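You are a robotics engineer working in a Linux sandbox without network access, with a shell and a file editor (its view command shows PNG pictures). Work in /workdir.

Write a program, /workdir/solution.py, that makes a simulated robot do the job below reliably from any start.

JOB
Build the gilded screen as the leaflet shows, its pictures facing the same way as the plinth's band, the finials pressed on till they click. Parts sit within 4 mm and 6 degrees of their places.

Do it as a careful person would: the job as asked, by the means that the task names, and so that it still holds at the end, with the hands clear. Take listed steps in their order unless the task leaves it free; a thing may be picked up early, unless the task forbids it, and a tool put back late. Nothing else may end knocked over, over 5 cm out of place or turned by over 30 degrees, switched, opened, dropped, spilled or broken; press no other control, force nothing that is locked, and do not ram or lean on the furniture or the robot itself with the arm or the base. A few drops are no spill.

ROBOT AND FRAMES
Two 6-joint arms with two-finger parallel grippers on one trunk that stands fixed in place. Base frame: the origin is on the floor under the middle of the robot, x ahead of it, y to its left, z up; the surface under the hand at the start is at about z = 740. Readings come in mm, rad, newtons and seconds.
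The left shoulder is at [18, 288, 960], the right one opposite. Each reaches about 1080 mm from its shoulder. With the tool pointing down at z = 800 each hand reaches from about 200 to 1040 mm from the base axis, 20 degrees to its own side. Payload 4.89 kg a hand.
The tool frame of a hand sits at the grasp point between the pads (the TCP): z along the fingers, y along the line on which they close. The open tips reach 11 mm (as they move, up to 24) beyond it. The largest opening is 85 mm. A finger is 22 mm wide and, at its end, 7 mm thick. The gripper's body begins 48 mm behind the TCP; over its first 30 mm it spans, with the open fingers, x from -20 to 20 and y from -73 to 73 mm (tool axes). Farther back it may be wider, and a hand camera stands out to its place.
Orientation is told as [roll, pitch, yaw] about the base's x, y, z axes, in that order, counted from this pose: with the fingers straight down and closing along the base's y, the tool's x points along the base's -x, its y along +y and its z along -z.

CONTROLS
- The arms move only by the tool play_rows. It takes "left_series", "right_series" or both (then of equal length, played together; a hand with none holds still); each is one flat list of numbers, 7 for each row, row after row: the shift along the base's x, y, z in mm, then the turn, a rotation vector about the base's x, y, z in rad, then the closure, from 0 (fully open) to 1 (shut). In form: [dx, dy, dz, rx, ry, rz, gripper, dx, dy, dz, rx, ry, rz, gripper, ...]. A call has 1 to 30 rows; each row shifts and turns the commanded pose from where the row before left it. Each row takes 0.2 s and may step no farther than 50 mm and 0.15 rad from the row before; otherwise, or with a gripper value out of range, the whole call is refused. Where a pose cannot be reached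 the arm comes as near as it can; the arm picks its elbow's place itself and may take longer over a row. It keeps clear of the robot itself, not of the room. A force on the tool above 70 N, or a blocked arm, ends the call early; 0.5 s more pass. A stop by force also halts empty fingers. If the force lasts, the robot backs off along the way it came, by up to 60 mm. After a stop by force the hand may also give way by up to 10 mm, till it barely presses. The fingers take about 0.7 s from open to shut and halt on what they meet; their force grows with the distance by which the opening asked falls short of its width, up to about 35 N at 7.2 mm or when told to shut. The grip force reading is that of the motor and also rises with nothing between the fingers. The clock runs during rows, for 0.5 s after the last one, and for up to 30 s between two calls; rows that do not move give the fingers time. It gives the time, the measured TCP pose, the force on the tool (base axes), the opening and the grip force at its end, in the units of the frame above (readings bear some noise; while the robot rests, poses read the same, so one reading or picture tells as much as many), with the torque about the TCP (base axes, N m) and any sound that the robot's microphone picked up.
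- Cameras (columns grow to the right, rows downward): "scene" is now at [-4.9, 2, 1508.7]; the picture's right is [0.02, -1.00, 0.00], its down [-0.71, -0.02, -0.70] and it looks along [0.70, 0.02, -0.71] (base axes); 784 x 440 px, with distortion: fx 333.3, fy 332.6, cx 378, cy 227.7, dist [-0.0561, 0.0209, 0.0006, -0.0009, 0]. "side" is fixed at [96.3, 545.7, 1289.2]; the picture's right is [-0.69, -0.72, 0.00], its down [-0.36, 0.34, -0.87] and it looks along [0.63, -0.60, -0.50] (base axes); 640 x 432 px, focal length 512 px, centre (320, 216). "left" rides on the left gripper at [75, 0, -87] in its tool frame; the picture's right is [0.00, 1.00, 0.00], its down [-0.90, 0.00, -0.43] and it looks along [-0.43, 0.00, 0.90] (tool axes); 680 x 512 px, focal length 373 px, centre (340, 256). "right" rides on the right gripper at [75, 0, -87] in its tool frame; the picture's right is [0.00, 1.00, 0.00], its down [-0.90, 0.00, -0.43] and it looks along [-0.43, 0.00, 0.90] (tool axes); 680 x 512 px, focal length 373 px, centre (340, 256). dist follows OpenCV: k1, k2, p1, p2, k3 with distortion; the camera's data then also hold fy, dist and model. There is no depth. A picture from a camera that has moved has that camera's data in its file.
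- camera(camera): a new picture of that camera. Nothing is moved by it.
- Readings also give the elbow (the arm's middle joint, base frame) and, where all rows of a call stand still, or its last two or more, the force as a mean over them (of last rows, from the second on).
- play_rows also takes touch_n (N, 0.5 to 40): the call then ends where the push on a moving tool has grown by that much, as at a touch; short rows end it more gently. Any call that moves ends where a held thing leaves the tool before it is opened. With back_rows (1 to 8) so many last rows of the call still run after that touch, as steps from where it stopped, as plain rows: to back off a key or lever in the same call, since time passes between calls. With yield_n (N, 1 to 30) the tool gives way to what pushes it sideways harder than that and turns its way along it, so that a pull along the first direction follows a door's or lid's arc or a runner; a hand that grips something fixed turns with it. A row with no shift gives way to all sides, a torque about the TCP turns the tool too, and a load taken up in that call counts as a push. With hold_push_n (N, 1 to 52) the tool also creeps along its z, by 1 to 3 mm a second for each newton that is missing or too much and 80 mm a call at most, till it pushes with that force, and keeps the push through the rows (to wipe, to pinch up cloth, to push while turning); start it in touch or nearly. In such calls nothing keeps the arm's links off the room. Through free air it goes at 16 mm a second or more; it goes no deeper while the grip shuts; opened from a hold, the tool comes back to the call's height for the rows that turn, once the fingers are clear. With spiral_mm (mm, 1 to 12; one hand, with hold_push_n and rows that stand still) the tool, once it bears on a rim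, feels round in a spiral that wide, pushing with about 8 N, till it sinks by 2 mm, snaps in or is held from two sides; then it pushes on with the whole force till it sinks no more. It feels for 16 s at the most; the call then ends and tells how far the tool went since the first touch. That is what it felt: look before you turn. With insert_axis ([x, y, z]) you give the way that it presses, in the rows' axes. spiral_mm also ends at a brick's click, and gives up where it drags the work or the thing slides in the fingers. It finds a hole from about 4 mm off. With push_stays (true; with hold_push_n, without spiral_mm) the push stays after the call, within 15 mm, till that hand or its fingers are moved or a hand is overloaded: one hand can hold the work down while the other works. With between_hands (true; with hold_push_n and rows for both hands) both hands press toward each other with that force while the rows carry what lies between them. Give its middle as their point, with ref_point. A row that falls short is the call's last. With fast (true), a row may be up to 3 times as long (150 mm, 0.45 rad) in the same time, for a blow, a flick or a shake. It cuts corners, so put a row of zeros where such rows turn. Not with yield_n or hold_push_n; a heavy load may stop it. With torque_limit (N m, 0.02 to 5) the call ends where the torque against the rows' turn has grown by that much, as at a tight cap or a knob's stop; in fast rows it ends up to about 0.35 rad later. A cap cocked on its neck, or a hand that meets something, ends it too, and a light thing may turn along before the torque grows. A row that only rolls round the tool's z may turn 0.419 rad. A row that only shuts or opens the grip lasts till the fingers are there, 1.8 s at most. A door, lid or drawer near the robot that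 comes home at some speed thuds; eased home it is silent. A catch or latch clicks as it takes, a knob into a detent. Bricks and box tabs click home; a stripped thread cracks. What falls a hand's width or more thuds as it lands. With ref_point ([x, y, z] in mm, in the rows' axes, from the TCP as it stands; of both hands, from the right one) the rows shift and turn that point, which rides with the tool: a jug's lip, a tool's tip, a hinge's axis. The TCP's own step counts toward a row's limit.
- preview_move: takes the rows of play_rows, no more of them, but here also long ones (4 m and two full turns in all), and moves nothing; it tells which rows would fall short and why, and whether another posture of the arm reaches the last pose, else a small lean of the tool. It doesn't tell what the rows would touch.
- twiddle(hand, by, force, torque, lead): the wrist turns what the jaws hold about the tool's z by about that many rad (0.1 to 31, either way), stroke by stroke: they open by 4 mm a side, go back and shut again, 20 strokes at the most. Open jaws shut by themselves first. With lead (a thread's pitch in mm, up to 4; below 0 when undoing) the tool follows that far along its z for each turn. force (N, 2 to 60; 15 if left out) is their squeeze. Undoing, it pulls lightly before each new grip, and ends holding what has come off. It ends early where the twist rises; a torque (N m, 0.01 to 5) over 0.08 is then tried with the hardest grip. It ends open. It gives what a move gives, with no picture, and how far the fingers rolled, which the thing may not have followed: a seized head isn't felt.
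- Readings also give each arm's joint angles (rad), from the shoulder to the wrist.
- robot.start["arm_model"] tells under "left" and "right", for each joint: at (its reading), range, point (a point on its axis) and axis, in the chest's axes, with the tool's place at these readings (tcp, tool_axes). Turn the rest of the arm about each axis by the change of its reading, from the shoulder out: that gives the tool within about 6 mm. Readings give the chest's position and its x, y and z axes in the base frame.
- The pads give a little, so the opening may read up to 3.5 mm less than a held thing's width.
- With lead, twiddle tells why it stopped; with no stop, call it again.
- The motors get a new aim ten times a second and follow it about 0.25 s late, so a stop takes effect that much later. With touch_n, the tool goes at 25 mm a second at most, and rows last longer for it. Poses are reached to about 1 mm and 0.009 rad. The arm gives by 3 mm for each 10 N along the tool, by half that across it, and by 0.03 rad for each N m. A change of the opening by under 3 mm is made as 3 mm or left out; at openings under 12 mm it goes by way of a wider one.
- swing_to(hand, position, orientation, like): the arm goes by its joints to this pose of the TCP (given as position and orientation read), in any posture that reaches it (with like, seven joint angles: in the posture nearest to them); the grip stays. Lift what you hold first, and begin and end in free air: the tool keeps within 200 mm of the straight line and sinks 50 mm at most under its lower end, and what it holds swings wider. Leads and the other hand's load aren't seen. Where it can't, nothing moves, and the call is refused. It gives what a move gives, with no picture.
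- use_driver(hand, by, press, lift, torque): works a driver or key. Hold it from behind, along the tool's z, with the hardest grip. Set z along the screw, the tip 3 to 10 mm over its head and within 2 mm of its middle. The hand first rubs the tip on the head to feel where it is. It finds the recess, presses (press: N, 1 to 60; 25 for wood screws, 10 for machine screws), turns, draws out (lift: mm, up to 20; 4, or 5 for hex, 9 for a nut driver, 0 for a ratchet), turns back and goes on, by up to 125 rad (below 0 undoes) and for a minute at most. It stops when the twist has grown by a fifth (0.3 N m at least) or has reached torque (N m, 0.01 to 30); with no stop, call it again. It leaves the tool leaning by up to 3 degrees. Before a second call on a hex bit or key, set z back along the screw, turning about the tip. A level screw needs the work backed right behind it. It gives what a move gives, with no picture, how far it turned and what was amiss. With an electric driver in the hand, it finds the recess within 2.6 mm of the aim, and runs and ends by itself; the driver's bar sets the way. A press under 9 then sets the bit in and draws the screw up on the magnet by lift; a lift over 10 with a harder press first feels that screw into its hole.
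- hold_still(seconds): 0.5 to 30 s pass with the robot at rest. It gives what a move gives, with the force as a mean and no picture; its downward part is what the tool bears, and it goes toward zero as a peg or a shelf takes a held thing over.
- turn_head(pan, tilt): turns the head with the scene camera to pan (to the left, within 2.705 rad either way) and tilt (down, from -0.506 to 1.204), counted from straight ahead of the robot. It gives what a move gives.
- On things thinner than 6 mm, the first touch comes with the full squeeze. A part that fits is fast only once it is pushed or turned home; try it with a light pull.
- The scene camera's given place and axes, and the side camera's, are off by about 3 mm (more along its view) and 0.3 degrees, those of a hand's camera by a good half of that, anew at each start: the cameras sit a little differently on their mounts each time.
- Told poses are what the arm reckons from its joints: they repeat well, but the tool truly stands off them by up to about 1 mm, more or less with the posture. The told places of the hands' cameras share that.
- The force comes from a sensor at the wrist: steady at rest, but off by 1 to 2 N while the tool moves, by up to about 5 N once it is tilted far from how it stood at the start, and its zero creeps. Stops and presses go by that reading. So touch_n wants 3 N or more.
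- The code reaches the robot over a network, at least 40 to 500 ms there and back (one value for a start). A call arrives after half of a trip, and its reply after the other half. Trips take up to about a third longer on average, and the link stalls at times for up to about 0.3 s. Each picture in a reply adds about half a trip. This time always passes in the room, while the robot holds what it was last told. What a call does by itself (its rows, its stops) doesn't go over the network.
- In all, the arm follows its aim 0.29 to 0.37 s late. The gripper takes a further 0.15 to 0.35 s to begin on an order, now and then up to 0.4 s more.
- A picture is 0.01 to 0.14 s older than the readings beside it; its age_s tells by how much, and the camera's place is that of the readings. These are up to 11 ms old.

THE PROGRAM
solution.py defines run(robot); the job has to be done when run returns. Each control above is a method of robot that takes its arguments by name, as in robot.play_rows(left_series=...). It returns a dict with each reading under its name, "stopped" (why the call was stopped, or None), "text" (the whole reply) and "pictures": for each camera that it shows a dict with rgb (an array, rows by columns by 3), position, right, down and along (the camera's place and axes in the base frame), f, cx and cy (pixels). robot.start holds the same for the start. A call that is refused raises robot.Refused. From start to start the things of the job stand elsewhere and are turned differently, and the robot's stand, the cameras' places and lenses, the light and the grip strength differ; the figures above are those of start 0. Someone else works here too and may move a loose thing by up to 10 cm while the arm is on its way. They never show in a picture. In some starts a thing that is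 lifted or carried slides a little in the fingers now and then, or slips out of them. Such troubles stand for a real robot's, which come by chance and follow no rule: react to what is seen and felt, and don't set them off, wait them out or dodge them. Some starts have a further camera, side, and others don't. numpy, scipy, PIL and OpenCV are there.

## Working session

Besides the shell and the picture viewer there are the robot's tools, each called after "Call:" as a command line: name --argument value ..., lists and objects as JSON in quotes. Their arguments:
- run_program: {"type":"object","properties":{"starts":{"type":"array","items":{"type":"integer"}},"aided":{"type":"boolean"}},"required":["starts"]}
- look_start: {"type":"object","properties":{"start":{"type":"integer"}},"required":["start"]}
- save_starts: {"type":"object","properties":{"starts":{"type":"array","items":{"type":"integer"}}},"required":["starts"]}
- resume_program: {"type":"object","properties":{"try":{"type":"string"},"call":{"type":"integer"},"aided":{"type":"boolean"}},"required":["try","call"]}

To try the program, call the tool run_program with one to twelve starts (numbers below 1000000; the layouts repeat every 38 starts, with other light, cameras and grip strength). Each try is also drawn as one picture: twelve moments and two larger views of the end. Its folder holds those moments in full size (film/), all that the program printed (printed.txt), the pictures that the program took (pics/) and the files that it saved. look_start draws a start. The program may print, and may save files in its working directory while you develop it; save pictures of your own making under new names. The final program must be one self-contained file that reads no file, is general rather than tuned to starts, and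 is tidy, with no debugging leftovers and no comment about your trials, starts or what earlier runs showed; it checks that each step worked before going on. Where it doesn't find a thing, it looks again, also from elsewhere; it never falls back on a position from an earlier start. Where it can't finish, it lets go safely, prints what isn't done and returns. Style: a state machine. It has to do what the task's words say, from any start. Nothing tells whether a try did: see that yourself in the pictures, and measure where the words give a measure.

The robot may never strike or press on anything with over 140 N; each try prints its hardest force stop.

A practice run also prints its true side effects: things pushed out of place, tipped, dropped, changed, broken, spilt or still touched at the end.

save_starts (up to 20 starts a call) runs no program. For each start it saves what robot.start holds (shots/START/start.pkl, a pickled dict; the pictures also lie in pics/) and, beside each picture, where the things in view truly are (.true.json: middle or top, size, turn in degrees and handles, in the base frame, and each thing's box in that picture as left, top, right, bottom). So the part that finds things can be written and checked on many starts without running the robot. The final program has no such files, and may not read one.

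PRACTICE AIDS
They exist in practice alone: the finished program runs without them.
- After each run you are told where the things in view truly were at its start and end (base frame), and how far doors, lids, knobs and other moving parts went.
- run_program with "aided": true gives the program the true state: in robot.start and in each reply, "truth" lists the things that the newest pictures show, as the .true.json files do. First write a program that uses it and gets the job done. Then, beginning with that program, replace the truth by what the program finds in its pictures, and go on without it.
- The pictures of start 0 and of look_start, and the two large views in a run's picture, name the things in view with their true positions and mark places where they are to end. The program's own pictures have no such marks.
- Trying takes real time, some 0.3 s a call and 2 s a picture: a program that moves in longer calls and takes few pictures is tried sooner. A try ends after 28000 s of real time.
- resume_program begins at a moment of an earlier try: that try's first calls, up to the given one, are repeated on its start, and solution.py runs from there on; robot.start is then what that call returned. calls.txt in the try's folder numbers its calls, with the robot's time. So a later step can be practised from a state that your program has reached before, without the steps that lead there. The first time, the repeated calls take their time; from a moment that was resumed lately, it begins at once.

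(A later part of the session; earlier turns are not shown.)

```bash
cd /workdir && cat src/f_hand.py
```

```text
# ------------------------------------------------------------------ moving a hand

# The clearance kept by each box of a hand: palm, fingers, wrist with camera, arm.
MARGINS = np.array([4] + [0.8, 2, 3, 3] * 2 + [4] * 3 + [15] * 5)
# How far a hand stands back before it takes a part, how far once it is clear, and how much it opens to let go.
STANDOFF, CLEAR, RELEASE = 35.0, 70.0, 9.0
# How far from the tool's axis a camera has its target, clear of the fingers.
AIM = 0.25
SIGHTS = np.array([heading(turn) * np.cos(dip) - Z * np.sin(dip)
                   for dip in (0.3, 0.55, 0.75, 0.98, 1.2, 1.45) for turn in np.arange(24) * np.pi / 12])
# The room that is left under a carried part, which may slide down between the pads.
SLIDE = 20.0
# How near the two grippers may come to each other.
HAND_GAP = 5.0
# The motors' aim moves in whole mm and in turns of this size.
TURN_STEP = np.radians(0.5)


class Trouble(Exception):
    """A step did not go as planned; the job looks again and makes a new plan."""


def back(tool, distance):
    return tool @ pose(-distance * Z)


def raised(frame, height):
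    return shifted(frame, height * Z)


def apart(first, second):
    """How far two poses are from each other, with a turn counted as a way."""
    return norm(first[:3, 3] - second[:3, 3]) + 100 * norm(turn_between(first, second))


def on_grid(start, goal):
    """The pose nearest to a goal that whole steps of the motors' aim lead to."""
    turn = np.round(turn_between(start, goal) / TURN_STEP) * TURN_STEP
    return pose(start[:3, 3] + np.round(goal[:3, 3] - start[:3, 3]), pose(turn=turn)[:3, :3] @ start[:3, :3])


class Link:
    """Calls the robot's controls and keeps its newest readings."""

    def __init__(self, robot):
        self.robot = robot
        self.readings = dict(robot.start)
        self.heard, self.popped = [], False

    def call(self, control, **arguments):
        try:
            reply = getattr(self.robot, control)(**arguments)
        except self.robot.Refused as refusal:
            raise Trouble(f'{control} was refused: {refusal}') from refusal
        self.readings.update(reply)
        self.heard.append(str(reply.get('heard')))
        self.popped |= 'pop' in self.heard[-1]
        return reply

    def clicked(self):
        return any('snap' in sound or 'click' in sound for sound in self.heard)


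class Hand:
    """One arm with its gripper, its camera and the part that it holds."""

    def __init__(self, side, link):
        self.side, self.link = side, link
        start = link.readings
        self.arm = Arm(np.add(start['arm_model'][side]['point'][0], start['chest position']))
        self.home = facing((440, np.sign(self.arm.base[1]) * 590, 1100), -Z, Y)
        self.parked = self.boxes(self.home, WIDEST)
        self.asked = WIDEST
        self.tried = []
        self.correction, self.neutral = np.eye(4), NEUTRAL
        self.part, self.grip, self.bite = None, None, 0
        self.by_touch = False
        self.other = None

    def reading(self, name):
        return np.array(self.link.readings[f'{self.side}_{name}'], float)

    @property
    def tool(self):
        turn = Rotation.from_euler('xyz', self.reading('orientation')).as_matrix()
        return pose(self.reading('position'), turn * (-1, 1, -1))

    @property
    def opening(self):
        return float(np.clip(self.reading('width'), 0, WIDEST))

    def boxes(self, tool, opening):
        return gripper_boxes(tool, opening) + self.arm.boxes(tool)

    def load(self, tool):
        return placed(tool @ self.grip, self.part.kind.shape.hull) if self.part else []

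    def body(self):
        """Boxes round the arm and its load as they stand."""
        return self.boxes(self.tool, self.opening) + self.load(self.tool)

    def room(self, tool, opening, obstacles):
        """About how many mm the hand has to spare at a pose; below 0 where it can't stand.

        The other arm's home is always kept free.
        """
        spare = self.arm.spare(tool)
        if spare < 0:
            return spare
        return min(spare / 2, (gaps(self.boxes(tool, opening), obstacles + self.other.parked) - MARGINS).min())

    def stretch(self, tool):
        """The cost of a pose near the end of the arm's reach; it has to be reached from above, too."""
        spare = self.arm.spare(raised(tool, 30))
        return 1.5 * max(1 - spare / 30, 0) if spare >= 0 else np.inf

    def wariness(self, tool):
        """The cost of a grasp for being like those that this hand has tried in vain."""
        return sum(2.5 * np.exp(-apart(tool, tried) / 60) for tried in self.tried)

    def least_room(self, tools, opening, obstacles):
        least = np.inf
        for tool in tools:
            least = min(least, self.room(tool, opening, obstacles))
            if least < 0:
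                break
        return least

    def calibrate(self):
        """Finds how the camera sits off its told place, from the open finger pads in its picture."""
        view, pads, tool = View(self.picture()), pad_marks(self.opening), self.tool
        right, down, along = view.told[:3, :3].T
        found = scan(pads, [tool], lattice((right, 6, 0.5), (down, 6, 0.5), (along, 9, 1)), [view], 0.27)[0][1]
        rough = pose(view.told[:3, :3].T @ (tool[:3, 3] - found[:3, 3]))
        change, _ = adjust([(view, pads, (), lambda x: inverse(view.told @ rough @ nudge(x)) @ tool)],
                           [3, 3, 3, 0.002, 0.002, 0.002], (3, 3, 2, 2, 1.5, 1.5))
        self.correction = rough @ nudge(change)

    def picture(self):
        return self.link.call('camera', camera=self.side)['pictures'][self.side]

    def look(self):
        blockers = self.other.boxes(self.other.tool, self.other.opening)
        return View(self.picture(), self.correction, placed(self.tool, finger_boxes(self.opening)),
                    blockers, self.neutral)

    def play(self, poses, **options):
        """Moves through poses, one to a row, and comes to rest; returns the last reply."""
        poses = [self.tool] + poses + (poses[-1:] or [self.tool])
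        rows = [[*(b[:3, 3] - a[:3, 3]), *turn_between(a, b), 1 - self.asked / WIDEST]
                for a, b in zip(poses, poses[1:])]
        for batch in np.array_split(rows, 1 + (len(rows) - 1) // 30):
            reply = self.link.call('play_rows', **{f'{self.side}_series': batch.ravel().tolist()}, **options)
            if self.part and (self.opening < self.bite - 4.5 or 'left the tool' in str(reply['stopped'])):
                name, self.part = self.part.kind.name, None
                raise Trouble(f'the {name} slipped out of the {self.side} hand')
            if reply['stopped']:
                break
        return reply

    def move(self, *goals, step=40.0, **options):
        """Goes straight from goal to goal through free air."""
        for goal in goals:
            reply = self.play(self.arm.path(self.tool, on_grid(self.tool, goal), step), **options)
            if reply['stopped'] or apart(self.tool, goal) > 15:
                self.by_touch = True
                self.give_up(goal, reply)
                raise Trouble(f'the {self.side} hand fell short of its goal')

    def give_up(self, goal, reply):
        """Returns how many mm a move fell short; the motors are kept from pushing on toward its goal."""
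        short = self.tool[:3, 3] - goal[:3, 3]
        if norm(short) > 3 and not reply['stopped']:
            self.play(self.arm.path(self.tool, shifted(self.tool, short), 10))
        return norm(short)

    def aim(self, goal):
        """Brings the sole of the held part to where a goal has it, leaning a little if that helps."""
        sole = apply(self.grip, self.part.kind.sole)

        def offsets(tool):
            return apply(goal, sole) - apply(tool, sole)

        def miss(tool):
            return np.linalg.norm(offsets(tool) * (1, 1, 0.2), axis=1).max() + 15 * norm(turn_between(tool, goal))

        for _ in range(3):
            leans = lattice((X, TURN_STEP, TURN_STEP), (Y, TURN_STEP, TURN_STEP))
            turned = [pose(turn=lean) @ on_grid(self.tool, goal) for lean in leans]
            best = min((on_grid(self.tool, shifted(tool, offsets(tool).mean(0))) for tool in turned), key=miss)
            if miss(self.tool) < miss(best) + 0.3:
                break
            self.move(best, step=4, touch_n=8)

    def feel(self, goal, force, step=4.0):
        """Goes toward a pose till the push has grown by force; returns how many mm are left."""
        way = self.arm.path(self.tool, on_grid(self.tool, goal), step, 0.04)
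        return self.give_up(goal, self.play(way, touch_n=force))

    def open_to(self, opening):
        self.asked = float(np.clip(opening, 0, WIDEST))
        self.play([self.tool])

    def seize(self, part, grasp):
        """Moves in on a part by touch and shuts the fingers on it."""
        tool = part.pose @ grasp.tool
        self.move(back(tool, STANDOFF), step=8)
        if self.feel(tool, 5, step=3) > 2.5:
            raise Trouble(f'the fingers met something beside the {part.kind.name}')
        self.open_to(0)
        if abs(self.opening - grasp.width) > 3.5:
            raise Trouble(f'the fingers closed to {self.opening:.0f} mm instead of {grasp.width:.0f} mm')
        self.part, self.grip, self.bite = part, inverse(grasp.tool), self.opening

    def regrip(self, held):
        """Notes the pose at which the held part is seen; how a finial is rolled doesn't matter."""
        if self.part.kind is FINIAL:
            held = facing(held[:3, 3], held[:3, 2], (self.tool @ self.grip)[:3, 1])
        self.grip = inverse(self.tool) @ held
        return held

    def let_go(self, width=None, lift=2.0):
        """Opens a little wider than the part is, rises, and draws back by touch as far as the arm allows."""
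        self.part = None
        self.open_to((width or self.opening) + RELEASE)
        way = (back(raised(self.tool, lift), far) for far in np.linspace(0, CLEAR, 15))
        way = list(itertools.takewhile(lambda tool: self.arm.spare(tool) > -10, way))
        if self.play(way[:1] + way, touch_n=8)['stopped']:
            raise Trouble(f'the {self.side} hand caught on something as it drew back')

    def goes(self, goal, obstacles, roomy=False):
        """Goes to a pose round the obstacles and the other arm; tells whether there was a way.

        A narrow way, if one is allowed, is gone slowly and by touch; so is any way after a mishap.
        """
        if apart(self.tool, goal) < 1:
            return True
        if self.room(goal, self.opening, self.other.body()) < 0:
            return False
        router = Router(self, goal, obstacles + self.other.body())
        chain = router.plain(0.1)
        if chain and not self.by_touch:
            self.move(*chain)
        elif chain or not roomy:
            chain = chain or router.plain(0.02) or router.winding(0.02) or router.plain(0) or router.winding(0)
            self.move(*chain or [], step=15, touch_n=12)
        return bool(chain)

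    def spread(self, opening, obstacles):
        """Sets the empty fingers to an opening, at the nearest place where they have room for that."""
        if abs(opening - self.asked) < 1:
            return
        widths, others = np.linspace(self.opening, opening, 4), obstacles + self.other.body()
        places = (self.tool, back(self.tool, 50), raised(self.tool, 80), raised(self.tool, 160))
        self.travel(next((place for place in places if all(self.room(place, width, others) > 2 for width in widths)),
                         self.home), obstacles)
        self.open_to(opening)

    def travel(self, goal, obstacles, opening=None):
        """Goes to a pose round the obstacles, with an opening; the other arm makes way where it has to."""
        if opening is not None:
            self.spread(opening, obstacles)
        if not self.goes(goal, obstacles):
            if self.other.part or apart(self.other.tool, self.other.home) < 20:
                raise Trouble(f'no free way for the {self.side} hand')
            if not (self.other.goes(self.other.home, obstacles) and self.goes(goal, obstacles)):
                raise Trouble(f'the other arm bars the way of the {self.side} hand')

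    def viewpoints(self, target, distance, obstacles, cost, like):
        """Free poses that show a target from different sides, as (cost, pose), the best first.

        cost(eye) rates a place of the camera; the wrist is turned much as in the pose like.
        """
        eyes = target - distance * SIGHTS
        prices, waiting, given = [cost(eye) for eye in eyes], [], []
        for index in np.argsort(prices):
            waiting.sort(key=lambda entry: entry[0])
            while waiting and waiting[0][0] <= prices[index]:
                total, tool = waiting.pop(0)
                if (all(apart(tool, other) > 100 for other in given)
                        and all(self.room(tool, opening, obstacles) > 12 for opening in (WIDEST, 40))):
                    given.append(tool)
                    yield total, tool
            level = facing(eyes[index], SIGHTS[index], np.cross(Z, SIGHTS[index]))
            for roll in np.arange(8) * np.pi / 4:
                tool = level @ spin(Z, roll) @ spin(Y, AIM) @ pose(-CAMERA)
                waiting.append((prices[index] + 0.1 * abs(self.arm.twist(tool) - self.arm.twist(like)), tool))

    def visit(self, viewpoints, obstacles):
        """Goes with open fingers to the first of some viewpoints that it can get to; tells whether it did."""
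        self.spread(WIDEST, obstacles)
        return any(self.goes(tool, obstacles, roomy=True) for _, tool in itertools.islice(viewpoints, 4))


class Router:
    """Finds a chain of straight moves that takes a hand to a goal.

    The way keeps 10 mm clear; near an end that has less, the clearance grows by widening for each mm.
    """

    def __init__(self, hand, goal, obstacles):
        self.hand, self.obstacles, self.known = hand, obstacles, {}
        self.start, self.goal, self.opening = hand.tool, goal, hand.opening
        self.ends = [(tool, min(self.room(tool), 2) - 1) for tool in (self.start, goal)]

    def room(self, tool):
        room = self.hand.room(tool, self.opening, self.obstacles)
        load = self.hand.load(tool) + self.hand.load(raised(tool, -SLIDE))
        return min(room, gaps(load, self.obstacles).min()) if load else room

    def is_free(self, first, second, widening):
        key = first.tobytes(), second.tobytes(), widening
            self.known[key] = all(
                self.room(tool) >= min([10] + [least + widening * apart(tool, end) for end, least in self.ends])
                for tool in self.hand.arm.path(first, second, 15, 0.07))

    def escapes(self, tool, widening):
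        """Short chains that lead from a pose toward free air."""
        homeward = unit((self.hand.arm.base - tool[:3, 3]) * (1, 1, 0))
        chains = [[tool]]
        for way in (Z, -tool[:3, 2], unit(Z + homeward), unit(Z - X)):
            steps = (shifted(tool, far * way) for far in (40, 90, 150, 220))
            chains += [[tool, step] for step in
                       itertools.takewhile(lambda step: self.is_free(tool, step, widening), steps)]
        return chains

    def plain(self, widening):
        """The shortest free chain by way of escapes and a place in mid-air, or None."""
        halfway = self.hand.arm.path(self.start, self.goal, 20)
        halfway = halfway[len(halfway) // 2]
        middles = [[], [self.hand.home]] + [[pose((x, halfway[1, 3], z), halfway[:3, :3])]
                                            for x, z in ((480, 1000), (480, 1120), (620, 1080))]
        chains = [out + middle + into[::-1] for out, middle, into in itertools.product(
            self.escapes(self.start, widening), middles, self.escapes(self.goal, widening))]
        chains.sort(key=lambda chain: sum(30 + apart(a, b) for a, b in zip(chain, chain[1:])))
        return next((chain[1:] for chain in chains
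                     if all(self.is_free(a, b, widening) for a, b in zip(chain, chain[1:]))), None)

    def winding(self, widening):
        """A free chain found by growing random branches from both ends till they meet, or None."""
        chance, trees = np.random.default_rng(0), ([[self.start]], [[self.goal]])
        for turn in range(600):
            own, other = trees[turn % 2], trees[1 - turn % 2]
            chain = max((own[index] for index in chance.integers(len(own), size=3)), key=lambda chain: chain[-1][2, 3])
            size = chance.uniform(0.2, 1)
            step = shifted(chain[-1], size * chance.normal((0, 0, 40), 30)) @ pose(turn=size * chance.normal(0, 0.2, 3))
            if self.is_free(chain[-1], step, widening):
                own.append(chain + [step])
                nearest = min(other, key=lambda rival: apart(rival[-1], step))
                if self.is_free(step, nearest[-1], widening):
                    return (own[-1] + nearest[::-1] if turn % 2 == 0 else nearest + own[-1][::-1])[1:]
        return None
```

```bash
cd /workdir && cat tr.sh; cat src/z_dev.py; cat runs/029_start199/printed.txt; grep -n -i "plan\|trouble\|slip" runs/029_start199/log.txt | cut -c1-220 | tail -50
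```

```text
#!/bin/bash
# tr.sh RUN [before] [after] [max]: the log round the first troubles
d=$(ls -d /workdir/runs/$1 | tail -1); grep -v "PRINT While\|  paint" $d/log.txt | grep -m${4:-1} -B${2:-14} -A${3:-6} "TROUBLE" | cut -c1-${5:-190}


# ---- development layer: log, snapshots, recorder
import pickle, time, base64, traceback, sys
LOG = []
def log(*a): LOG.append(' '.join(str(np.round(x, 1 if np.ndim(x) else 2).tolist()).replace(', ', ' ') if isinstance(x, (np.ndarray, float, np.floating)) else str(x) for x in a))
def rel(a, b):
    d = inverse(a) @ b
    return np.r_[d[:3, 3], np.degrees(Rotation.from_matrix(d[:3, :3]).as_rotvec())]
class Recorder:
    def __init__(self, robot):
        self.robot, self.start, self.Refused, self.replies, self.n, self.now = robot, robot.start, robot.Refused, [], 0, 0
    def __getattr__(self, name):
        def call(**kw):
            self.n += 1
            try: r = getattr(self.robot, name)(**kw)
            except self.Refused as e:
                self.replies.append(('refused', str(e))); log('   #%d REFUSED' % self.n, name, e); raise
            rec = dict(r)
            if rec.get('pictures'): rec['pictures'] = {k: {a: b for a, b in p.items() if a != 'rgb'} for k, p in rec['pictures'].items()}
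            self.replies.append((name, rec)); self.now = r.get('time_s', self.now)
            if name == 'play_rows':
                side = 'left' if 'left_series' in kw else 'right'; rows = np.reshape(kw[side + '_series'], (-1, 7))
                extra = {k: v for k, v in kw.items() if 'series' not in k}
                log('   #%d' % self.n, side[0], len(rows), 'rows', rows[:, :3].sum(0), extra or '', '->', np.array(r[side + '_position']), 'F', np.array(r[side + '_wrist_force']), 'w', r[side + '_width'], (r['stopped'] or '').replace('the force on the tool changed by as much as was asked', 'touch').split('; the commanded pose')[0],
                    {k: r[k] for k in r if 'sound' in k or 'heard' in k} or '')
            else: log('   #%d' % self.n, name, kw)
            return r
        return call
KN = {k.name: k for k in KINDS}
def snapshot(job):
    s = job.scene
    return dict(jig=s.jig, holders=s.holders, leaflet=s.leaflet, parts=[(p.kind.name, p.pose, p.holder, p.quality) for p in s.parts],
                filled=[[x.filled for x in st] for st in s.steps], hands=[(h.correction, h.neutral, h.asked) for h in job.hands], surveys=job.surveys,
                model=job.link.readings['arm_model'], readings={k: v for k, v in job.link.readings.items() if k not in ('pictures', 'truth')})
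def restore(job, d):
    s = job.scene = Scene(d['jig']); s.holders, s.leaflet = d['holders'], d['leaflet']
    s.parts = [Part(KN[n], *a) for n, *a in d['parts']]
    for st, f in zip(s.steps, d['filled']):
        for x, y in zip(st, f):
            x.filled = y
            if y: job.finished[x] = Plan(0, Part(x.kind, s.jig @ x.seat), x, [Leg(job.hands[0], x.kind.grasps[0], 40)], UPRIGHT, 0)
    for h in job.hands: h.grip = np.eye(4)
    for h, (c, n, a) in zip(job.hands, d['hands']): h.correction, h.neutral, h.asked = c, n, a
    job.surveys = d['surveys']
def traced(cls, name, after):
    f = getattr(cls, name)
    def g(self, *a, **k):
        before = copy.copy(a[0].pose) if name == 'follow' else None
        t = time.process_time(); r = f(self, *a, **k); after(self, a, r, before, time.process_time() - t); return r
    setattr(cls, name, g)
traced(Scene, 'follow', lambda s, a, r, b, t: log('  follow', a[0].kind.name, r, 'q', a[0].quality, rel(b, a[0].pose)))
traced(Scene, 'measure', lambda s, a, r, b, t: log('  measure', len(a[0]), 'q', r[2], 'off', min((rel(r[1] @ w, r[0]) * np.r_[np.diag(w)[:3], np.diag(w)[:3]].round() for w in (a[1].kind.twins if a[1].kind is not FINIAL else [UPRIGHT])), key=lambda d: np.abs(d[3:]).sum()) if a[1].kind is not FINIAL else np.r_[r[0][:3, 3] - r[1][:3, 3], np.degrees(r[0][:2, 2])], 'moved', rel(a[2], r[0]), 'anchor', rel(s.jig @ a[1].seat, r[1])[:2], 'jig', rel(np.eye(4), s.jig)[[0, 1, 2, 5]], '%.0fs' % t))
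_lo = lock_on
def lock_on(v, b):
    c = v.camera; r = _lo(v, b)
    if not r or norm((v.camera - c)[:3, 3]) > 3.5: log('  lock', r, (v.camera - c)[:3, 3])
    return r
traced(Scene, 'search', lambda s, a, r, b, t: log('  search', a[0].name, a[1][0].fallen if a[1] else '', [(apply(inverse(s.jig), p.centre).round().tolist(), round(float(p.quality), 2)) for p in s.parts if p.kind is a[0]], '%.0fs' % t))
_bp = best_polish
def best_polish(*a):
    r = _bp(*a)
    if not a[3]: log('  inhand q', r[1], rel(a[1], r[0]))
    return r
_ps = paint_share
def paint_share(*a, **k):
    r = _ps(*a, **k)
    if sys._getframe(1).f_code.co_name in ('height_over_seat', 'follow'): log('  paint', float(r))
    return r
_fp = find_plinth
def find_plinth(v):
    r = _fp(v); log('  plinth', r[1], r[0][:3, 3] if r[0] is not None else ''); return r
class Stop(Exception): pass
def run(robot):
    rec = Recorder(robot); snaps = {}; t0 = time.time()
    if RESUME:
        d = pickle.loads(base64.b64decode(RESUME)); rec.start = dict(d['readings'], **robot.start)
    job = Job(rec); said = []
    if RESUME: restore(job, d)
    if 'before' in globals(): before(job)
    def wrap(state):
        f = getattr(job, state.name.lower())
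        def g():
            log(state.name, 'call', rec.n, 't', rec.now, 'real', round(time.time() - t0))
            if state is State.CHOOSE:
                snaps[rec.n] = copy.deepcopy(snapshot(job))
                if len(job.scene.built()) >= STOP_AT: raise Stop
            try: r = f()
            except Trouble as e:
                log('  TROUBLE', e); said.append(state.name[:3] + ':' + (job.plan.slot.kind.name[:4] if job.plan else '')); raise
            if state in (State.CHOOSE, State.REPLAN) and job.plan and r in (State.APPROACH, State.CARRY, State.HAND_OVER):
                p = job.plan; log('  plan', p.slot.kind.name, p.slot.seat[1, 3], 'cost', p.cost, 'sink', p.sink, 'from', apply(inverse(job.scene.jig), p.part.centre), [(l.hand.side, l.grasp.width, l.opening, l.grasp.tool[:3, 3].round(1).tolist(), l.grasp.tool[:3, 2].round(2).tolist()) for l in p.legs])
            return r
        setattr(job, state.name.lower(), g)
    for state in State:
        if state is not State.DONE: wrap(state)
    global print
    say = print; print = lambda *a: log('  PRINT', *a)
    try:
        job.run(State.CHOOSE if RESUME else State.PREPARE)
    except Stop:
        if 'experiment' in globals():
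            try: experiment(job)
            except Exception: log(traceback.format_exc()); said.append('EXC')
    except Exception:
        log(traceback.format_exc()); said.append('EXC')
    print = say
    open('log.txt', 'w').write('\n'.join(LOG) + '\n'); pickle.dump(dict(snaps=snaps, replies=rec.replies, start={k: v for k, v in rec.start.items()}, resume=RESUME), open('rec.pkl', 'wb'))
    say('built', len(job.scene.built()) if job.scene else 0, 'calls', rec.n, 't', round(rec.now), 'real', round(time.time() - t0), 'cpu', round(time.process_time()), 'MB', __import__('resource').getrusage(0).ru_maxrss // 1024, *said[:12])
built 17 calls 1015 t 2332 real 4096 cpu 684 MB 341 CAR:gree GRA:rail SET:fini
61:  plan post -123.0 cost 1.86 sink 0 from [79.9 250.2 61.4] [('left', 22, 44, [0.0, 0.0, 130.9], [0.0, 0.0, -1.0])]
107:  plan post -41.0 cost 1.81 sink 0 from [82.0 196.0 60.9] [('left', 22, 44, [0.0, 0.0, 130.9], [0.0, 0.0, -1.0])]
155:  plan post 41.0 cost 1.86 sink 0 from [81.9 306.3 61.6] [('left', 22, 44, [0.0, 0.0, 130.9], [0.0, 0.0, -1.0])]
206:  plan post 123.0 cost 1.8 sink 0 from [81.4 361.4 61.5] [('left', 22, 44, [0.0, 0.0, 130.9], [0.0, 0.0, -1.0])]
253:  plan green panel 82.0 cost 4.12 sink 34 from [-14.7 -344.6 -5.4] [('left', 8, 30, [0.0, 0.0, 51.1], [0.0, 0.0, -1.0])]
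282:REPLAN call 185 t 415.7 real 1033
283:  plan green panel 82.0 cost 3.21 sink 26 from [-14.7 -344.1 -4.1] [('left', 7.9, None, [1.4, 0.3, 57.8], [-0.0, 0.02, -1.0])]
286:  TROUBLE the green panel slipped out of the left hand
287:  PRINT While trying to bring the part over its slot: the green panel slipped out of the left hand.
553:  plan green panel 0.0 cost 5.3 sink 34 from [-14.9 -244.6 -5.6] [('right', 8, 30, [0.0, 0.0, 51.1], [0.0, 0.0, -1.0])]
600:  plan green panel -82.0 cost 5.31 sink 34 from [39.1 -345.2 -5.8] [('left', 8, 30, [0.0, 0.0, 51.1], [0.0, 0.0, -1.0])]
649:  plan rail -82.0 cost 3.1 sink 16 from [-58.9 297.5 -23.8] [('left', 18, 40, [0.0, 0.0, 29.6], [0.0, 0.0, -1.0])]
703:  plan rail 0.0 cost 3.1 sink 16 from [-63.8 227.1 -24.0] [('left', 18, 40, [0.0, 0.0, 29.6], [0.0, 0.0, -1.0])]
755:  plan rail 82.0 cost 7.27 sink 0 from [117.9 276.7 -22.9] [('left', 68, 73, [-4.0, 0.0, 19.3], [0.0, 0.0, -1.0])]
767:  plan rail 82.0 cost 6.05 sink 0 from [116.7 273.3 -23.1] [('left', 68, 85.0, [-4.0, 0.0, 19.3], [0.0, 0.0, -1.0])]
783:  TROUBLE the fingers met something beside the rail
789:  plan rail 82.0 cost 10.74 sink 0 from [118.0 277.7 -21.3] [('left', 68, 77, [-4.0, 0.0, 19.3], [0.0, 0.0, -1.0])]
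798:  plan rail 82.0 cost 10.69 sink 0 from [116.9 273.4 -23.3] [('left', 68, 85.0, [-4.0, 0.0, 19.3], [0.0, 0.0, -1.0])]
846:  plan rail 82.0 cost 3.1 sink 16 from [-127.7 -201.1 -21.9] [('right', 18, 40, [0.0, 0.0, 29.6], [0.0, 0.0, -1.0])]
895:  plan lily panel 82.0 cost 1.22 sink 0 from [97.2 -346.0 12.9] [('right', 8, 30, [0.0, -1.1, 77.0], [0.0, 0.26, -0.97])]
943:  plan olive panel 0.0 cost 1.29 sink 0 from [38.8 -245.7 10.6] [('left', 8, 30, [0.0, -0.7, 77.1], [0.0, 0.17, -0.98])]
992:  plan star panel -82.0 cost 1.22 sink 0 from [95.4 -247.2 10.5] [('left', 8, 30, [0.0, 1.1, 77.0], [0.0, -0.26, -0.97])]
1043:  plan beam 0.0 cost 2.04 sink 0 from [-133.4 26.6 -20.3] [('left', 28, 50, [0.0, 0.0, 29.1], [0.0, 0.0, -1.0])]
1090:  plan finial -123.0 cost 3.77 sink 0 from [-154.8 285.1 -21.5] [('left', 20.8, 42.8, [-13.2, 0.0, 30.9], [0.5, -0.0, -0.87])]
1155:  plan finial -41.0 cost 4.4 sink 0 from [95.6 -46.6 -20.2] [('left', 20.8, 42.8, [-15.9, 0.0, 27.4], [0.97, -0.0, -0.26])]
1221:  plan finial 41.0 cost 4.19 sink 0 from [-153.8 429.9 -32.5] [('left', 35, 57, [-17.0, 0.0, 17.5], [1.0, 0.0, 0.0])]
1259:  TROUBLE the finial slipped out of the left hand
1260:  PRINT While trying to lay the part down on a free spot: the finial slipped out of the left hand.
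1403:  plan finial 41.0 cost 4.21 sink 0 from [-186.8 205.2 -34.5] [('right', 35, 57, [-17.0, 4.0, 17.5], [1.0, 0.0, 0.0])]
1459:  plan finial 123.0 cost 3.9 sink 0 from [-133.4 -126.3 -20.1] [('left', 20.8, 42.8, [-17.0, 0.0, 20.0], [0.97, -0.0, -0.26])]
```

```bash
cd /workdir && cat rp.py; cat t93.py; cat t91.py
```

```text
"""offline access to a recorded run"""
from dv import *
STOP_AT=99; RESUME=None
exec(compile(open('/workdir/src/z_dev.py').read(),'z_dev.py','exec'))
class Run:
    def __init__(s,name):
        s.dir=glob.glob(f'/workdir/runs/{name}*')[0] if not os.path.isdir(f'/workdir/runs/{name}') else f'/workdir/runs/{name}'
        s.R=pickle.load(open(s.dir+'/rec.pkl','rb')); s.rep=s.R['replies']
        files=[f for f in sorted(glob.glob(s.dir+'/pics/*.png'),key=lambda f:int(os.path.basename(f).split('_')[0])) if not os.path.basename(f).startswith('000_')]
        cams=[i+1 for i,(n,r) in enumerate(s.rep) if n=='camera']; s.files=dict(zip(cams,files[-len(cams):]))
    def reply(s,n):
        name,r=s.rep[n-1]; r=copy.deepcopy(r)
        if name=='camera':
            for p in r['pictures'].values(): p['rgb']=cv2.imread(s.files[n])[:,:,::-1].copy()
        return r
    def job(s,n):
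        """the job with the newest snapshot before call n and the readings after call n-1"""
        class Rob:
            start=dict(s.R['start']); Refused=ZeroDivisionError
            def __getattr__(r,name):
                def call(**k):
                    r.n+=1; assert s.rep[r.n-1][0]==name,(r.n,name,s.rep[r.n-1][0]); return s.reply(r.n)
                return call
        rob=Rob(); rob.n=n-1; j=Job(rob); ks=[k for k in s.R['snaps'] if k<n]
        if ks: restore(j,s.R['snaps'][max(ks)])
        for name,r in s.rep[:n-1]:
            if name!='refused': j.link.readings.update(r)
        return j
    def view(s,n):
        j=s.job(n); side=list(s.rep[n-1][1]['pictures'])[0]
        return j.hands[side=='right'].look() if side!='scene' else View(s.reply(n)['pictures']['scene'])
import glob,re,collections,numpy as np
C=collections.Counter()
for f in sorted(glob.glob('runs/02[89]*/log.txt')):
    L=open(f).read()
    for kn,y,cost,sink,fr,legs in re.findall(r'  plan (.*?) (-?[\d.]+) cost (\S+) sink (\S+) from (\[.*?\]) (\[.*\])',L):
        legs=eval(legs); l=legs[-1]
        if l[2] is None: continue
        if kn.endswith('panel') or kn in('rail','beam','crest','post'): C[(kn if kn[:5] in('green',) or not kn.endswith('panel') else 'picture',len(legs),l[1],round(l[3][2]),round(l[4][2],1),int(sink))]+=1
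for k in sorted(C): 
    if C[k]>1: print(k,C[k])
print()
for f in sorted(glob.glob('runs/02[89]*/log.txt')):
    L=open(f).read()
    for m in re.finditer(r'^SET_DOWN.*?\n(.*?)^[A-Z]',L,re.S|re.M):
        kn,fr,legs=re.findall(r'  plan (.*?) -?[\d.]+ cost \S+ sink \S+ from (\[.*?\]) (\[.*\])',L[:m.start()])[-1]
        zs=[float(x) for x in re.findall(r'-> \[\S+ \S+ (\S+)\]',m[1])]; d=re.findall(r'(\d+) rows (\[.*?\])',m[1])
        print(f[5:-8],kn,fr,eval(legs)[0][:2],'top',max(zs[:-2] or [0])-782,[x for x in d[:3]])
import glob,re,numpy as np
for f in sorted(glob.glob('runs/0*/log.txt')):
    if f[5:8] in ('024','025','026','027'): continue
    st=None; kind=''; out=[]; n=0
    for l in open(f):
        if re.match(r'[A-Z_]+ call',l): st=l.split()[0]; call=l.split()[2]
        m=re.match(r'  plan (\w+)',l)
        if m: kind=m[1]
        m=re.match(r'  measure \d q (\S+) off .* moved \[(.*?)\]',l) if st=='ALIGN' else re.match(r'  inhand q (\S+) \[(.*?)\]',l)
        if m:
            v=np.array(m[2].split(),float); q=float(m[1])
            if kind=='finial': v[5]=0
            if np.linalg.norm(v[:3])>5.5 or np.linalg.norm(v[3:])>(12 if kind=='finial' else 5) or q<0.4: out.append(f'   {st} {call} {kind} q {q} {v}')
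        if 'TROUBLE' in l and 'slipped' in l: out.append(f'   {st} {call} '+l.strip())
    if out: print(f[5:-8]); print('\n'.join(out[:8]))
```

```bash
cd /workdir && sed -n 250,345p runs/029_start199/log.txt | cut -c1-230
```

```text
  measure 2 q 0.68 off [0.1 -0.3 0.5 -0.1 0.1 0.1] moved [-0.1 -0.4 0.6 -0.1 0.1 0.0] anchor [-0.0 -0.0] jig [562.6 103.6 782.0 0.1] 1s
  paint 1.0
CHOOSE call 166 t 346.2 real 864
  plan green panel 82.0 cost 4.12 sink 34 from [-14.7 -344.6 -5.4] [('left', 8, 30, [0.0, 0.0, 51.1], [0.0, 0.0, -1.0])]
APPROACH call 166 t 346.2 real 949
   #167 r 22 rows [-48.0 -797.0 235.0]  -> [438.9 -591.1 1099.9] F [0.6 0.6 -0.1] w 85.2  
   #168 l 2 rows [0.0 0.0 0.0]  -> [563.2 225.8 985.0] F [0.3 -0.5 -0.4] w 85.2  
   #169 l 13 rows [-73.0 -457.0 -65.0]  -> [489.7 -231.6 919.7] F [0.8 -0.5 2.1] w 85.2  
   #170 l 4 rows [36.0 -53.0 -63.0]  -> [525.8 -284.1 857.1] F [0.8 -1.2 2.1] w 85.2  
   #171 camera {'camera': 'left'}
  paint 1.0
  follow green panel True q 0.82 [4.3 1.1 0.3 1.4 -5.9 1.8]
   #172 l 2 rows [0.0 0.0 0.0]  -> [525.8 -284.1 857.3] F [1.1 -0.7 2.3] w 30.0  
   #173 l 11 rows [18.0 42.0 -15.0]  -> [543.5 -242.7 842.0] F [0.5 -0.7 0.3] w 30.0  
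   #174 camera {'camera': 'left'}
  paint 1.0
  follow green panel True q 0.63 [-5.3 -0.6 1.5 -1.4 5.9 -1.4]
GRASP call 174 t 392.7 real 991
   #175 l 2 rows [4.0 2.0 2.0]  -> [547.5 -240.9 845.0] F [0.3 -0.7 -0.1] w 30.0  
   #176 l 14 rows [0.0 0.0 -36.0] {'touch_n': 5} -> [547.8 -240.7 807.8] F [0.1 -0.7 0.3] w 30.0  
   #177 l 2 rows [0.0 0.0 0.0]  -> [547.9 -240.7 807.8] F [0.7 -0.6 0.1] w 7.9  
   #178 l 7 rows [0.0 0.0 40.0]  -> [547.8 -240.7 848.0] F [-0.2 -0.3 -0.2] w 7.9  
CARRY call 178 t 401.8 real 1003
   #179 l 4 rows [-38.0 51.0 64.0]  -> [510.3 -189.8 912.3] F [0.3 -0.6 0.0] w 7.9  
   #180 l 11 rows [24.0 375.0 111.0]  -> [533.2 185.4 1022.9] F [0.5 -0.3 0.4] w 7.9  
   #181 l 3 rows [29.0 0.0 -28.0]  -> [562.9 185.0 994.8] F [-0.2 -0.7 0.4] w 7.9  
   #182 r 11 rows [41.0 361.0 20.0]  -> [479.5 -230.2 1120.0] F [-0.7 -2.4 0.1] w 85.2  
   #183 r 12 rows [7.0 342.0 -174.0]  -> [486.5 112.1 946.0] F [-2.0 -5.1 -0.6] w 85.2  
ALIGN call 183 t 415.7 real 1030
   #184 camera {'camera': 'left'}
   #185 camera {'camera': 'right'}
  measure 2 q 0.69 off [-1.1 -0.9 154.4 -0.9 -0.1 0.1] moved [-1.3 -1.2 -6.7 -0.9 -0.1 0.0] anchor [0.4 0.1] jig [562.2 103.4 782.0 -0.0] 1s
REPLAN call 185 t 415.7 real 1033
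  plan green panel 82.0 cost 3.21 sink 26 from [-14.7 -344.1 -4.1] [('left', 7.9, None, [1.4, 0.3, 57.8], [-0.0, 0.02, -1.0])]
CARRY call 185 t 415.7 real 1033
   #186 l 2 rows [1.0 0.0 7.0]  -> [563.4 185.6 1002.3] F [-0.1 -0.2 -0.2] w 0.0 stopped in row 2 (left hand): the held thing left the tool 
  TROUBLE the green panel slipped out of the left hand
  PRINT While trying to bring the part over its slot: the green panel slipped out of the left hand.
RECOVER call 186 t 419.0 real 1039
   #187 l 2 rows [0.0 0.0 0.0]  -> [563.4 185.6 1002.3] F [0.3 0.2 0.1] w 16.8  
   #188 l 17 rows [0.0 -1.1 72.0] {'touch_n': 8} -> [563.3 184.3 1074.0] F [0.7 0.2 0.1] w 16.8  
CHECK call 188 t 424.6 real 1046
   #189 camera {'camera': 'left'}
   #190 camera {'camera': 'right'}
  measure 2 q 0.4 off [-0.3 0.2 30.8 0.5 -0.4 0.1] moved [0.1 -0.1 30.8 0.5 -0.4 0.3] anchor [0.5 -0.0] jig [562.2 103.2 782.0 0.1] 1s
  paint 0.0
INSPECT call 190 t 424.6 real 1049
   #191 l 14 rows [-123.0 406.0 26.0]  -> [439.2 590.0 1100.6] F [0.6 -1.0 0.2] w 16.8  
   #192 r 12 rows [-7.0 -360.0 174.0]  -> [479.7 -248.1 1120.3] F [-0.7 -1.7 0.0] w 85.2  
   #193 r 10 rows [-40.0 -342.0 -20.0]  -> [440.6 -590.0 1100.6] F [0.4 0.4 0.0] w 85.2  
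   #194 l 2 rows [0.0 0.0 0.0]  -> [439.5 589.8 1100.6] F [0.4 -0.1 0.2] w 84.7  
   #195 l 15 rows [57.0 -485.0 -196.0]  -> [497.2 105.6 904.3] F [0.1 -0.4 3.6] w 85.2  
   #196 camera {'camera': 'left'}
   #197 l 15 rows [-57.0 484.0 196.0]  -> [439.8 589.4 1100.4] F [0.2 -0.8 0.2] w 85.2  
   #198 r 23 rows [44.0 820.0 -183.0]  -> [484.2 231.0 917.2] F [-0.1 -1.4 -0.4] w 85.2  
   #199 camera {'camera': 'right'}
   #200 r 23 rows [-44.0 -821.0 183.0]  -> [440.3 -589.5 1100.3] F [0.6 0.5 -0.1] w 85.2  
  measure 2 q 0.45 off [-1.1 0.3 6.4 0.0 1.1 -0.1] moved [1.3 2.1 6.6 0.0 1.1 -0.1] anchor [0.6 -0.3] jig [563.9 105.2 782.0 0.1] 1s
  paint 0.0
  PRINT Looking for the green panel again.
SEARCH call 200 t 459.2 real 1090
   #201 l 13 rows [240.0 -360.0 -183.0]  -> [679.7 229.6 918.0] F [-1.2 0.3 -0.3] w 85.2  
   #202 camera {'camera': 'left'}
   #203 l 6 rows [-3.0 -159.0 -19.0]  -> [676.7 70.6 898.9] F [-1.5 -0.3 1.4] w 85.2  
   #204 camera {'camera': 'left'}
   #205 l 5 rows [-92.0 52.0 106.0]  -> [584.4 122.5 1005.1] F [-1.5 -0.2 0.8] w 85.2  
   #206 l 10 rows [-104.0 94.0 -75.0]  -> [480.2 216.3 930.3] F [0.6 -0.5 0.2] w 85.2  
   #207 camera {'camera': 'left'}
   #208 l 9 rows [-32.0 -146.0 -32.0]  -> [448.7 70.7 898.2] F [0.3 -0.4 2.5] w 85.2  
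   #209 camera {'camera': 'left'}
   #210 l 22 rows [-9.0 519.0 202.0]  -> [440.0 589.7 1099.6] F [-0.2 -0.3 0.1] w 85.2  
  paint 0.96
  follow beam True q 0.77 [-1.8 -0.3 -0.5 0.0 -0.0 -0.2]
  paint 1.0
  paint 0.6
  follow rail True q 0.65 [3.0 1.2 0.7 2.0 -9.3 -0.7]
  paint 1.0
  paint 0.72
  follow rail True q 0.68 [-1.1 -3.1 0.2 -1.1 -1.4 -0.3]
  paint 1.0
  paint 0.93
  paint 0.87
  paint 0.98
  paint 1.0
  paint 0.83
  paint 0.78
  paint 1.0
  follow finial True q 0.66 [-0.6 -4.6 -0.1 2.0 0.0 -0.2]
  search green panel False [([39.0, -346.0, -5.0], 0.75), ([-16.0, -246.0, -5.0], 0.73)] 0s
  search green panel False [([39.0, -346.0, -5.0], 0.75), ([-16.0, -246.0, -5.0], 0.73)] 0s
SURVEY call 210 t 481.3 real 1122
   #211 l 5 rows [-40.0 -45.0 -145.0]  -> [399.9 544.6 955.3] F [0.3 0.4 0.2] w 84.7  
   #212 camera {'camera': 'left'}
   #213 l 4 rows [86.0 1.0 -11.0]  -> [486.1 545.5 944.1] F [0.5 -0.6 0.6] w 84.7  
   #214 camera {'camera': 'left'}
   #215 l 5 rows [0.0 -140.0 0.0]  -> [485.5 405.3 944.0] F [0.4 -0.2 0.8] w 85.2  
```

```bash
cd /workdir && sed -n 1218,1265p runs/029_start199/log.txt | cut -c1-230; python t93.py
```

```text
  measure 2 q 0.69 off [0.4 0.1 1.2 -0.5 -0.1] moved [0.0 0.3 1.8 0.1 -0.5 0.1] anchor [-0.2 0.2] jig [562.6 104.8 782.6 0.3] 1s
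  paint 0.98
CHOOSE call 671 t 1641.8 real 3196
  plan finial 41.0 cost 4.19 sink 0 from [-153.8 429.9 -32.5] [('left', 35, 57, [-17.0, 0.0, 17.5], [1.0, 0.0, 0.0])]
APPROACH call 671 t 1641.8 real 3214
   #672 r 19 rows [-186.0 -655.0 62.0]  -> [439.7 -589.9 1099.3] F [0.2 -0.3 0.2] w 85.2  
   #673 l 2 rows [0.0 0.0 0.0]  -> [480.1 64.5 983.2] F [0.6 -0.1 3.7] w 85.2  
   #674 l 12 rows [140.0 240.0 97.0]  -> [619.1 304.9 1080.5] F [0.8 0.2 1.2] w 85.2  
   #675 l 11 rows [-212.0 221.0 -250.0]  -> [406.8 525.4 830.9] F [0.6 0.3 -0.6] w 85.2  
   #676 camera {'camera': 'left'}
  paint 1.0
  paint 1.0
  paint 0.85
  paint 0.78
  paint 1.0
  paint 0.93
  paint 0.96
  paint 1.0
  follow finial True q 0.71 [-1.8 0.0 1.9 -1.7 -0.0 0.1]
   #677 l 2 rows [0.0 0.0 0.0]  -> [406.8 525.4 830.7] F [0.9 0.5 -0.7] w 57.1  
   #678 l 2 rows [-28.0 0.0 28.0]  -> [379.1 525.5 858.2] F [1.1 0.7 -0.9] w 57.1  
   #679 l 25 rows [26.0 8.0 -14.0]  -> [405.8 532.1 843.7] F [-0.1 0.9 -0.5] w 57.1  
   #680 l 3 rows [0.0 2.0 -40.0]  -> [405.9 534.7 804.3] F [0.3 0.9 0.3] w 57.1  
   #681 camera {'camera': 'left'}
  paint 1.0
  paint 0.93
  paint 0.74
  paint 0.94
  paint 0.98
  paint 0.83
  paint 0.72
  paint 0.94
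  follow finial True q 0.62 [-0.7 -0.3 -0.5 1.8 -0.0 -0.2]
GRASP call 681 t 1682.6 real 3258
   #682 l 2 rows [0.0 0.0 0.0]  -> [406.0 534.7 804.1] F [0.6 0.6 0.0] w 57.1  
   #683 l 13 rows [-3.0 0.0 -34.0] {'touch_n': 5} -> [402.8 534.6 770.7] F [0.3 1.3 -0.1] w 57.1  
   #684 l 2 rows [0.0 0.0 0.0]  -> [402.8 534.6 770.7] F [0.1 1.1 0.3] w 34.8  
   #685 l 7 rows [0.0 0.0 40.0]  -> [403.0 534.3 810.6] F [1.1 1.5 -0.3] w 34.8  
SET_DOWN call 685 t 1692.8 real 3269
   #686 l 4 rows [8.0 -1.0 90.0]  -> [411.7 533.6 900.2] F [0.1 0.5 -0.7] w 34.8  
   #687 l 26 rows [21.0 -549.0 -100.0]  -> [414.4 457.3 886.4] F [0.6 1.1 -0.3] w 0.0 stopped in row 4 (left hand): the held thing left the tool {'heard': 'thud'}
  TROUBLE the finial slipped out of the left hand
  PRINT While trying to lay the part down on a free spot: the finial slipped out of the left hand.
RECOVER call 687 t 1696.5 real 3276
   #688 l 2 rows [0.0 0.0 0.0]  -> [414.2 457.0 886.7] F [1.0 0.9 -0.1] w 44.4  {'heard': 'thud'}
   #689 l 17 rows [4.4 -0.8 71.9] {'touch_n': 8} -> [418.3 456.5 958.2] F [0.8 1.0 -0.6] w 44.4  
  PRINT Looking for the finial again.
SEARCH call 689 t 1702.3 real 3281
('beam', 1, 28, 29, -1.0, 0) 24
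('crest', 1, 8, 55, -1.0, 0) 23
('green panel', 1, 8, 51, -1.0, 34) 67
('green panel', 1, 8, 51, -1.0, 38) 5
('picture', 1, 8, 77, -1.0, 0) 72
('post', 1, 22, 130, -1.0, 0) 13
('post', 1, 22, 131, -1.0, 0) 84
('rail', 1, 18, 30, -1.0, 16) 61
('rail', 1, 18, 33, -1.0, 12) 11
('rail', 1, 68, 19, -1.0, 0) 9
('rail', 1, 68, 25, -1.0, 0) 2
('rail', 2, 18, 30, -1.0, 16) 4
('rail', 3, 18, 30, -1.0, 16) 5

028_start183 finial [-188.1 272.7 -30.9] ('left', 35) top 17.5 [('11', '[61.0 -316.0 -11.0]'), ('24', '[0.0 0.0 -33.0]'), ('2', '[0.0 0.0 0.0]')]
028_start183 finial [-190.1 185.6 -30.8] ('left', 35) top 16.299999999999955 [('13', '[59.0 -228.0 -9.0]'), ('22', '[1.0 0.0 -31.0]'), ('2', '[0.0 0.0 0.0]')]
028_start185 finial [-160.5 413.2 -31.0] ('left', 35) top 17.5 [('24', '[30.0 -422.0 -10.0]'), ('24', '[0.0 -2.0 -33.0]'), ('2', '[0.0 0.0 0.0]')]
028_start186 rail [-46.0 424.3 -34.7] ('left', 68) top 14.899999999999977 [('17', '[-33.5 -96.2 -2.1]'), ('16', '[-29.5 -84.8 -1.9]'), ('24', '[1.0 1.0 -33.0]')]
028_start186 rail [82.6 415.9 -28.0] ('left', 68) top 57.10000000000002 [('2', '[-28.0 0.0 28.0]'), ('18', '[-77.8 -93.2 -22.2]'), ('17', '[-69.2 -82.8 -19.8]')]
028_start186 finial [-178.5 414.9 -32.7] ('left', 35) top 18.200000000000045 [('30', '[49.0 -406.0 -6.0]'), ('23', '[0.0 1.0 -32.0]'), ('2', '[0.0 0.0 0.0]')]
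028_start186 finial [-182.7 99.5 -32.6] ('right', 35) top 20.799999999999955 [('20', '[31.6 -50.5 -3.7]'), ('19', '[28.4 -45.5 -3.3]'), ('23', '[0.0 -2.0 -32.0]')]
028_start187 rail [115.5 415.8 -32.0] ('left', 68) top 45.10000000000002 [('2', '[-28.0 0.0 28.0]'), ('19', '[-116.6 -135.1 -19.5]'), ('18', '[-104.4 -120.9 -17.5]')]
028_start189 finial [-192.2 133.6 -31.4] ('left', 35) top 17.899999999999977 [('13', '[63.0 -173.0 -10.0]'), ('24', '[1.0 0.0 -33.0]'), ('2', '[0.0 0.0 0.0]')]
028_start191 post [79.3 359.6 61.9] ('left', 22.0) top -782 [('6', '[-110.0 -121.0 -22.0]')]
028_start192 rail [-11.0 410.2 -32.8] ('left', 68) top 13.0 [('16', '[-40.3 -90.3 -4.6]'), ('16', '[-37.7 -84.7 -4.4]'), ('22', '[0.0 -1.0 -31.0]')]
028_start192 finial [-71.0 106.0 -19.3] ('left', 35) top 16.5 [('12', '[-51.0 -144.0 -22.0]'), ('22', '[-1.0 0.0 -31.0]'), ('2', '[0.0 0.0 0.0]')]
028_start193 finial [-187.7 222.2 -31.9] ('right', 35) top 21.799999999999955 [('18', '[34.9 -76.2 -5.3]'), ('17', '[31.1 -67.8 -4.7]'), ('23', '[2.0 -2.0 -32.0]')]
029_start121 finial [-127.9 420.8 -34.4] ('left', 35) top 45.89999999999998 [('23', '[-22.0 -371.0 20.0]'), ('2', '[22.0 -17.0 -28.0]'), ('23', '[0.0 0.0 -32.0]')]
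029_start124 finial [-81.3 138.0 -20.3] ('left', 35) top 45.39999999999998 [('14', '[-70.0 -120.0 5.0]'), ('3', '[23.0 -17.0 -28.0]'), ('23', '[0.0 0.0 -32.0]')]
029_start124 finial [81.9 131.0 -19.7] ('left', 20.8) top 236.60000000000002 [('12', '[0.0 0.0 150.0]'), ('19', '[-217.0 -129.0 49.0]'), ('16', '[1.0 0.0 -219.0]')]
029_start148 rail [85.9 414.6 -26.7] ('left', 68) top 63.299999999999955 [('3', '[0.0 0.0 40.0]'), ('18', '[-99.5 -89.5 -7.9]'), ('17', '[-88.5 -79.5 -7.1]')]
029_start148 rail [-44.4 426.2 -34.6] ('left', 68) top 50.299999999999955 [('17', '[-32.9 -97.8 17.0]'), ('16', '[-29.1 -86.2 15.0]'), ('3', '[-2.0 1.0 -40.0]')]
029_start148 finial [-178.4 415.0 -32.3] ('left', 35) top 57.10000000000002 [('30', '[46.0 -407.0 33.0]'), ('2', '[2.0 0.0 -39.0]'), ('23', '[0.0 0.0 -32.0]')]
029_start163 rail [145.6 390.9 -34.1] ('left', 68) top 87.20000000000005 [('4', '[-64.0 0.0 64.0]'), ('8', '[-187.0 -150.0 -72.0]'), ('24', '[-1.0 0.0 -33.0]')]
029_start197 finial [-133.7 420.2 -31.5] ('left', 35) top 48.0 [('23', '[-20.0 -370.0 21.0]'), ('3', '[22.0 -19.0 -29.0]'), ('23', '[0.0 1.0 -32.0]')]
029_start197 finial [-194.6 133.2 -30.1] ('right', 20.8) top 317.20000000000005 [('17', '[-276.0 548.0 48.0]'), ('3', '[-40.0 0.0 1.0]'), ('15', '[-72.0 -85.0 -163.0]')]
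029_start199 rail [116.9 273.4 -23.3] ('left', 68) top 217.29999999999995 [('5', '[-106.0 0.0 106.0]'), ('14', '[-98.0 -247.0 81.0]'), ('13', '[-65.0 -207.0 -179.0]')]
029_start199 finial [-153.8 429.9 -32.5] ('left', 35) top -782 [('4', '[8.0 -1.0 90.0]'), ('26', '[21.0 -549.0 -100.0]')]
029_start199 finial [-186.8 205.2 -34.5] ('right', 35) top 46.39999999999998 [('17', '[35.0 -326.0 19.0]'), ('2', '[27.0 0.0 -28.0]'), ('23', '[0.0 0.0 -32.0]')]
029_start200 finial [-82.1 138.7 -20.0] ('left', 35) top 45.700000000000045 [('14', '[-70.0 -118.0 9.0]'), ('3', '[23.0 -17.0 -29.0]'), ('22', '[0.0 0.0 -31.0]')]
029_start21 finial [-81.3 96.5 -19.4] ('left', 35) top 45.700000000000045 [('13', '[-69.0 -121.0 6.0]'), ('2', '[21.0 -17.0 -28.0]'), ('23', '[0.0 -1.0 -32.0]')]
```

```bash
cd /workdir && for f in runs/0*/log.txt; do n=$(grep -c "TROUBLE.*slipped" $f); if [ $n -gt 0 ]; then echo "$f $(grep -h 'TROUBLE.*slipped' $f | sed 's/.*TROUBLE the //; s/ slipped.*//' | tr '\n' ',') :: $(head -c 100 $(dirname $f)/printed.txt | head -1)"; fi; done; ls runs | wc -l
```

```text
runs/018_start21/log.txt green panel, :: built 11 calls 793 t 1835 real 2236 cpu 359 MB 296 CAR:gree INS:star INS:star INS:star INS:star INS:
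runs/022_start123/log.txt beam, :: built 19 calls 937 t 2580 real 3795 cpu 605 MB 342 GRA:post GRA:beam
runs/023_start124/log.txt post, :: built 19 calls 703 t 1969 real 3166 cpu 386 MB 344 GRA:post
runs/027_start170/log.txt rail,lily panel, :: built 19 calls 710 t 1705 real 3262 cpu 421 MB 342 CAR:rail CAR:lily
runs/027_start171/log.txt post,post,beam,crest, :: built 18 calls 1081 t 2781 real 5121 cpu 583 MB 332 GRA:post CAR:post GRA:beam CAR:cres PRO:cres
runs/027_start172/log.txt rail,finial, :: built 19 calls 817 t 1967 real 3642 cpu 471 MB 327 CAR:rail CAR:fini
runs/027_start173/log.txt finial,crest, :: built 18 calls 853 t 1932 real 3467 cpu 435 MB 325 CAR:fini CAR:cres
runs/027_start174/log.txt post,rail,finial, :: built 19 calls 852 t 2249 real 4101 cpu 558 MB 343 CAR:post CAR:rail GRA:fini
runs/027_start175/log.txt green panel, :: built 6 calls 583 t 1608 real 3328 cpu 649 MB 356 PRO:post CAR:gree
runs/027_start177/log.txt post,post,rail, :: built 19 calls 781 t 2136 real 4650 cpu 857 MB 349 CAR:post CAR:post CAR:rail
runs/027_start178/log.txt star panel, :: built 19 calls 747 t 2067 real 3792 cpu 452 MB 352 INS:oliv CAR:star
runs/027_start179/log.txt star panel,beam, :: built 13 calls 1169 t 3164 real 5405 cpu 706 MB 343 CAR:star INS:star PRO:star PRO:star INS:star ALI
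runs/027_start180/log.txt beam,finial, :: built 19 calls 739 t 1953 real 3776 cpu 515 MB 352 GRA:rail CAR:beam CAR:fini
runs/027_start181/log.txt rail,olive panel, :: built 19 calls 866 t 2180 real 4810 cpu 807 MB 346 PRO:post CAR:rail CAR:oliv
runs/027_start182/log.txt post, :: built 3 calls 478 t 1221 real 2332 cpu 337 MB 352 PRO:post CAR:post
runs/028_start191/log.txt post,green panel,beam, :: built 19 calls 726 t 1799 real 3330 cpu 455 MB 327 ALI:post ALI:post ALI:post SET:post CAR:gree CAR:
runs/029_start195/log.txt post, :: built 19 calls 748 t 1843 real 3405 cpu 468 MB 339 GRA:post
runs/029_start199/log.txt green panel,finial, :: built 17 calls 1015 t 2332 real 4096 cpu 684 MB 341 CAR:gree GRA:rail SET:fini
142
```

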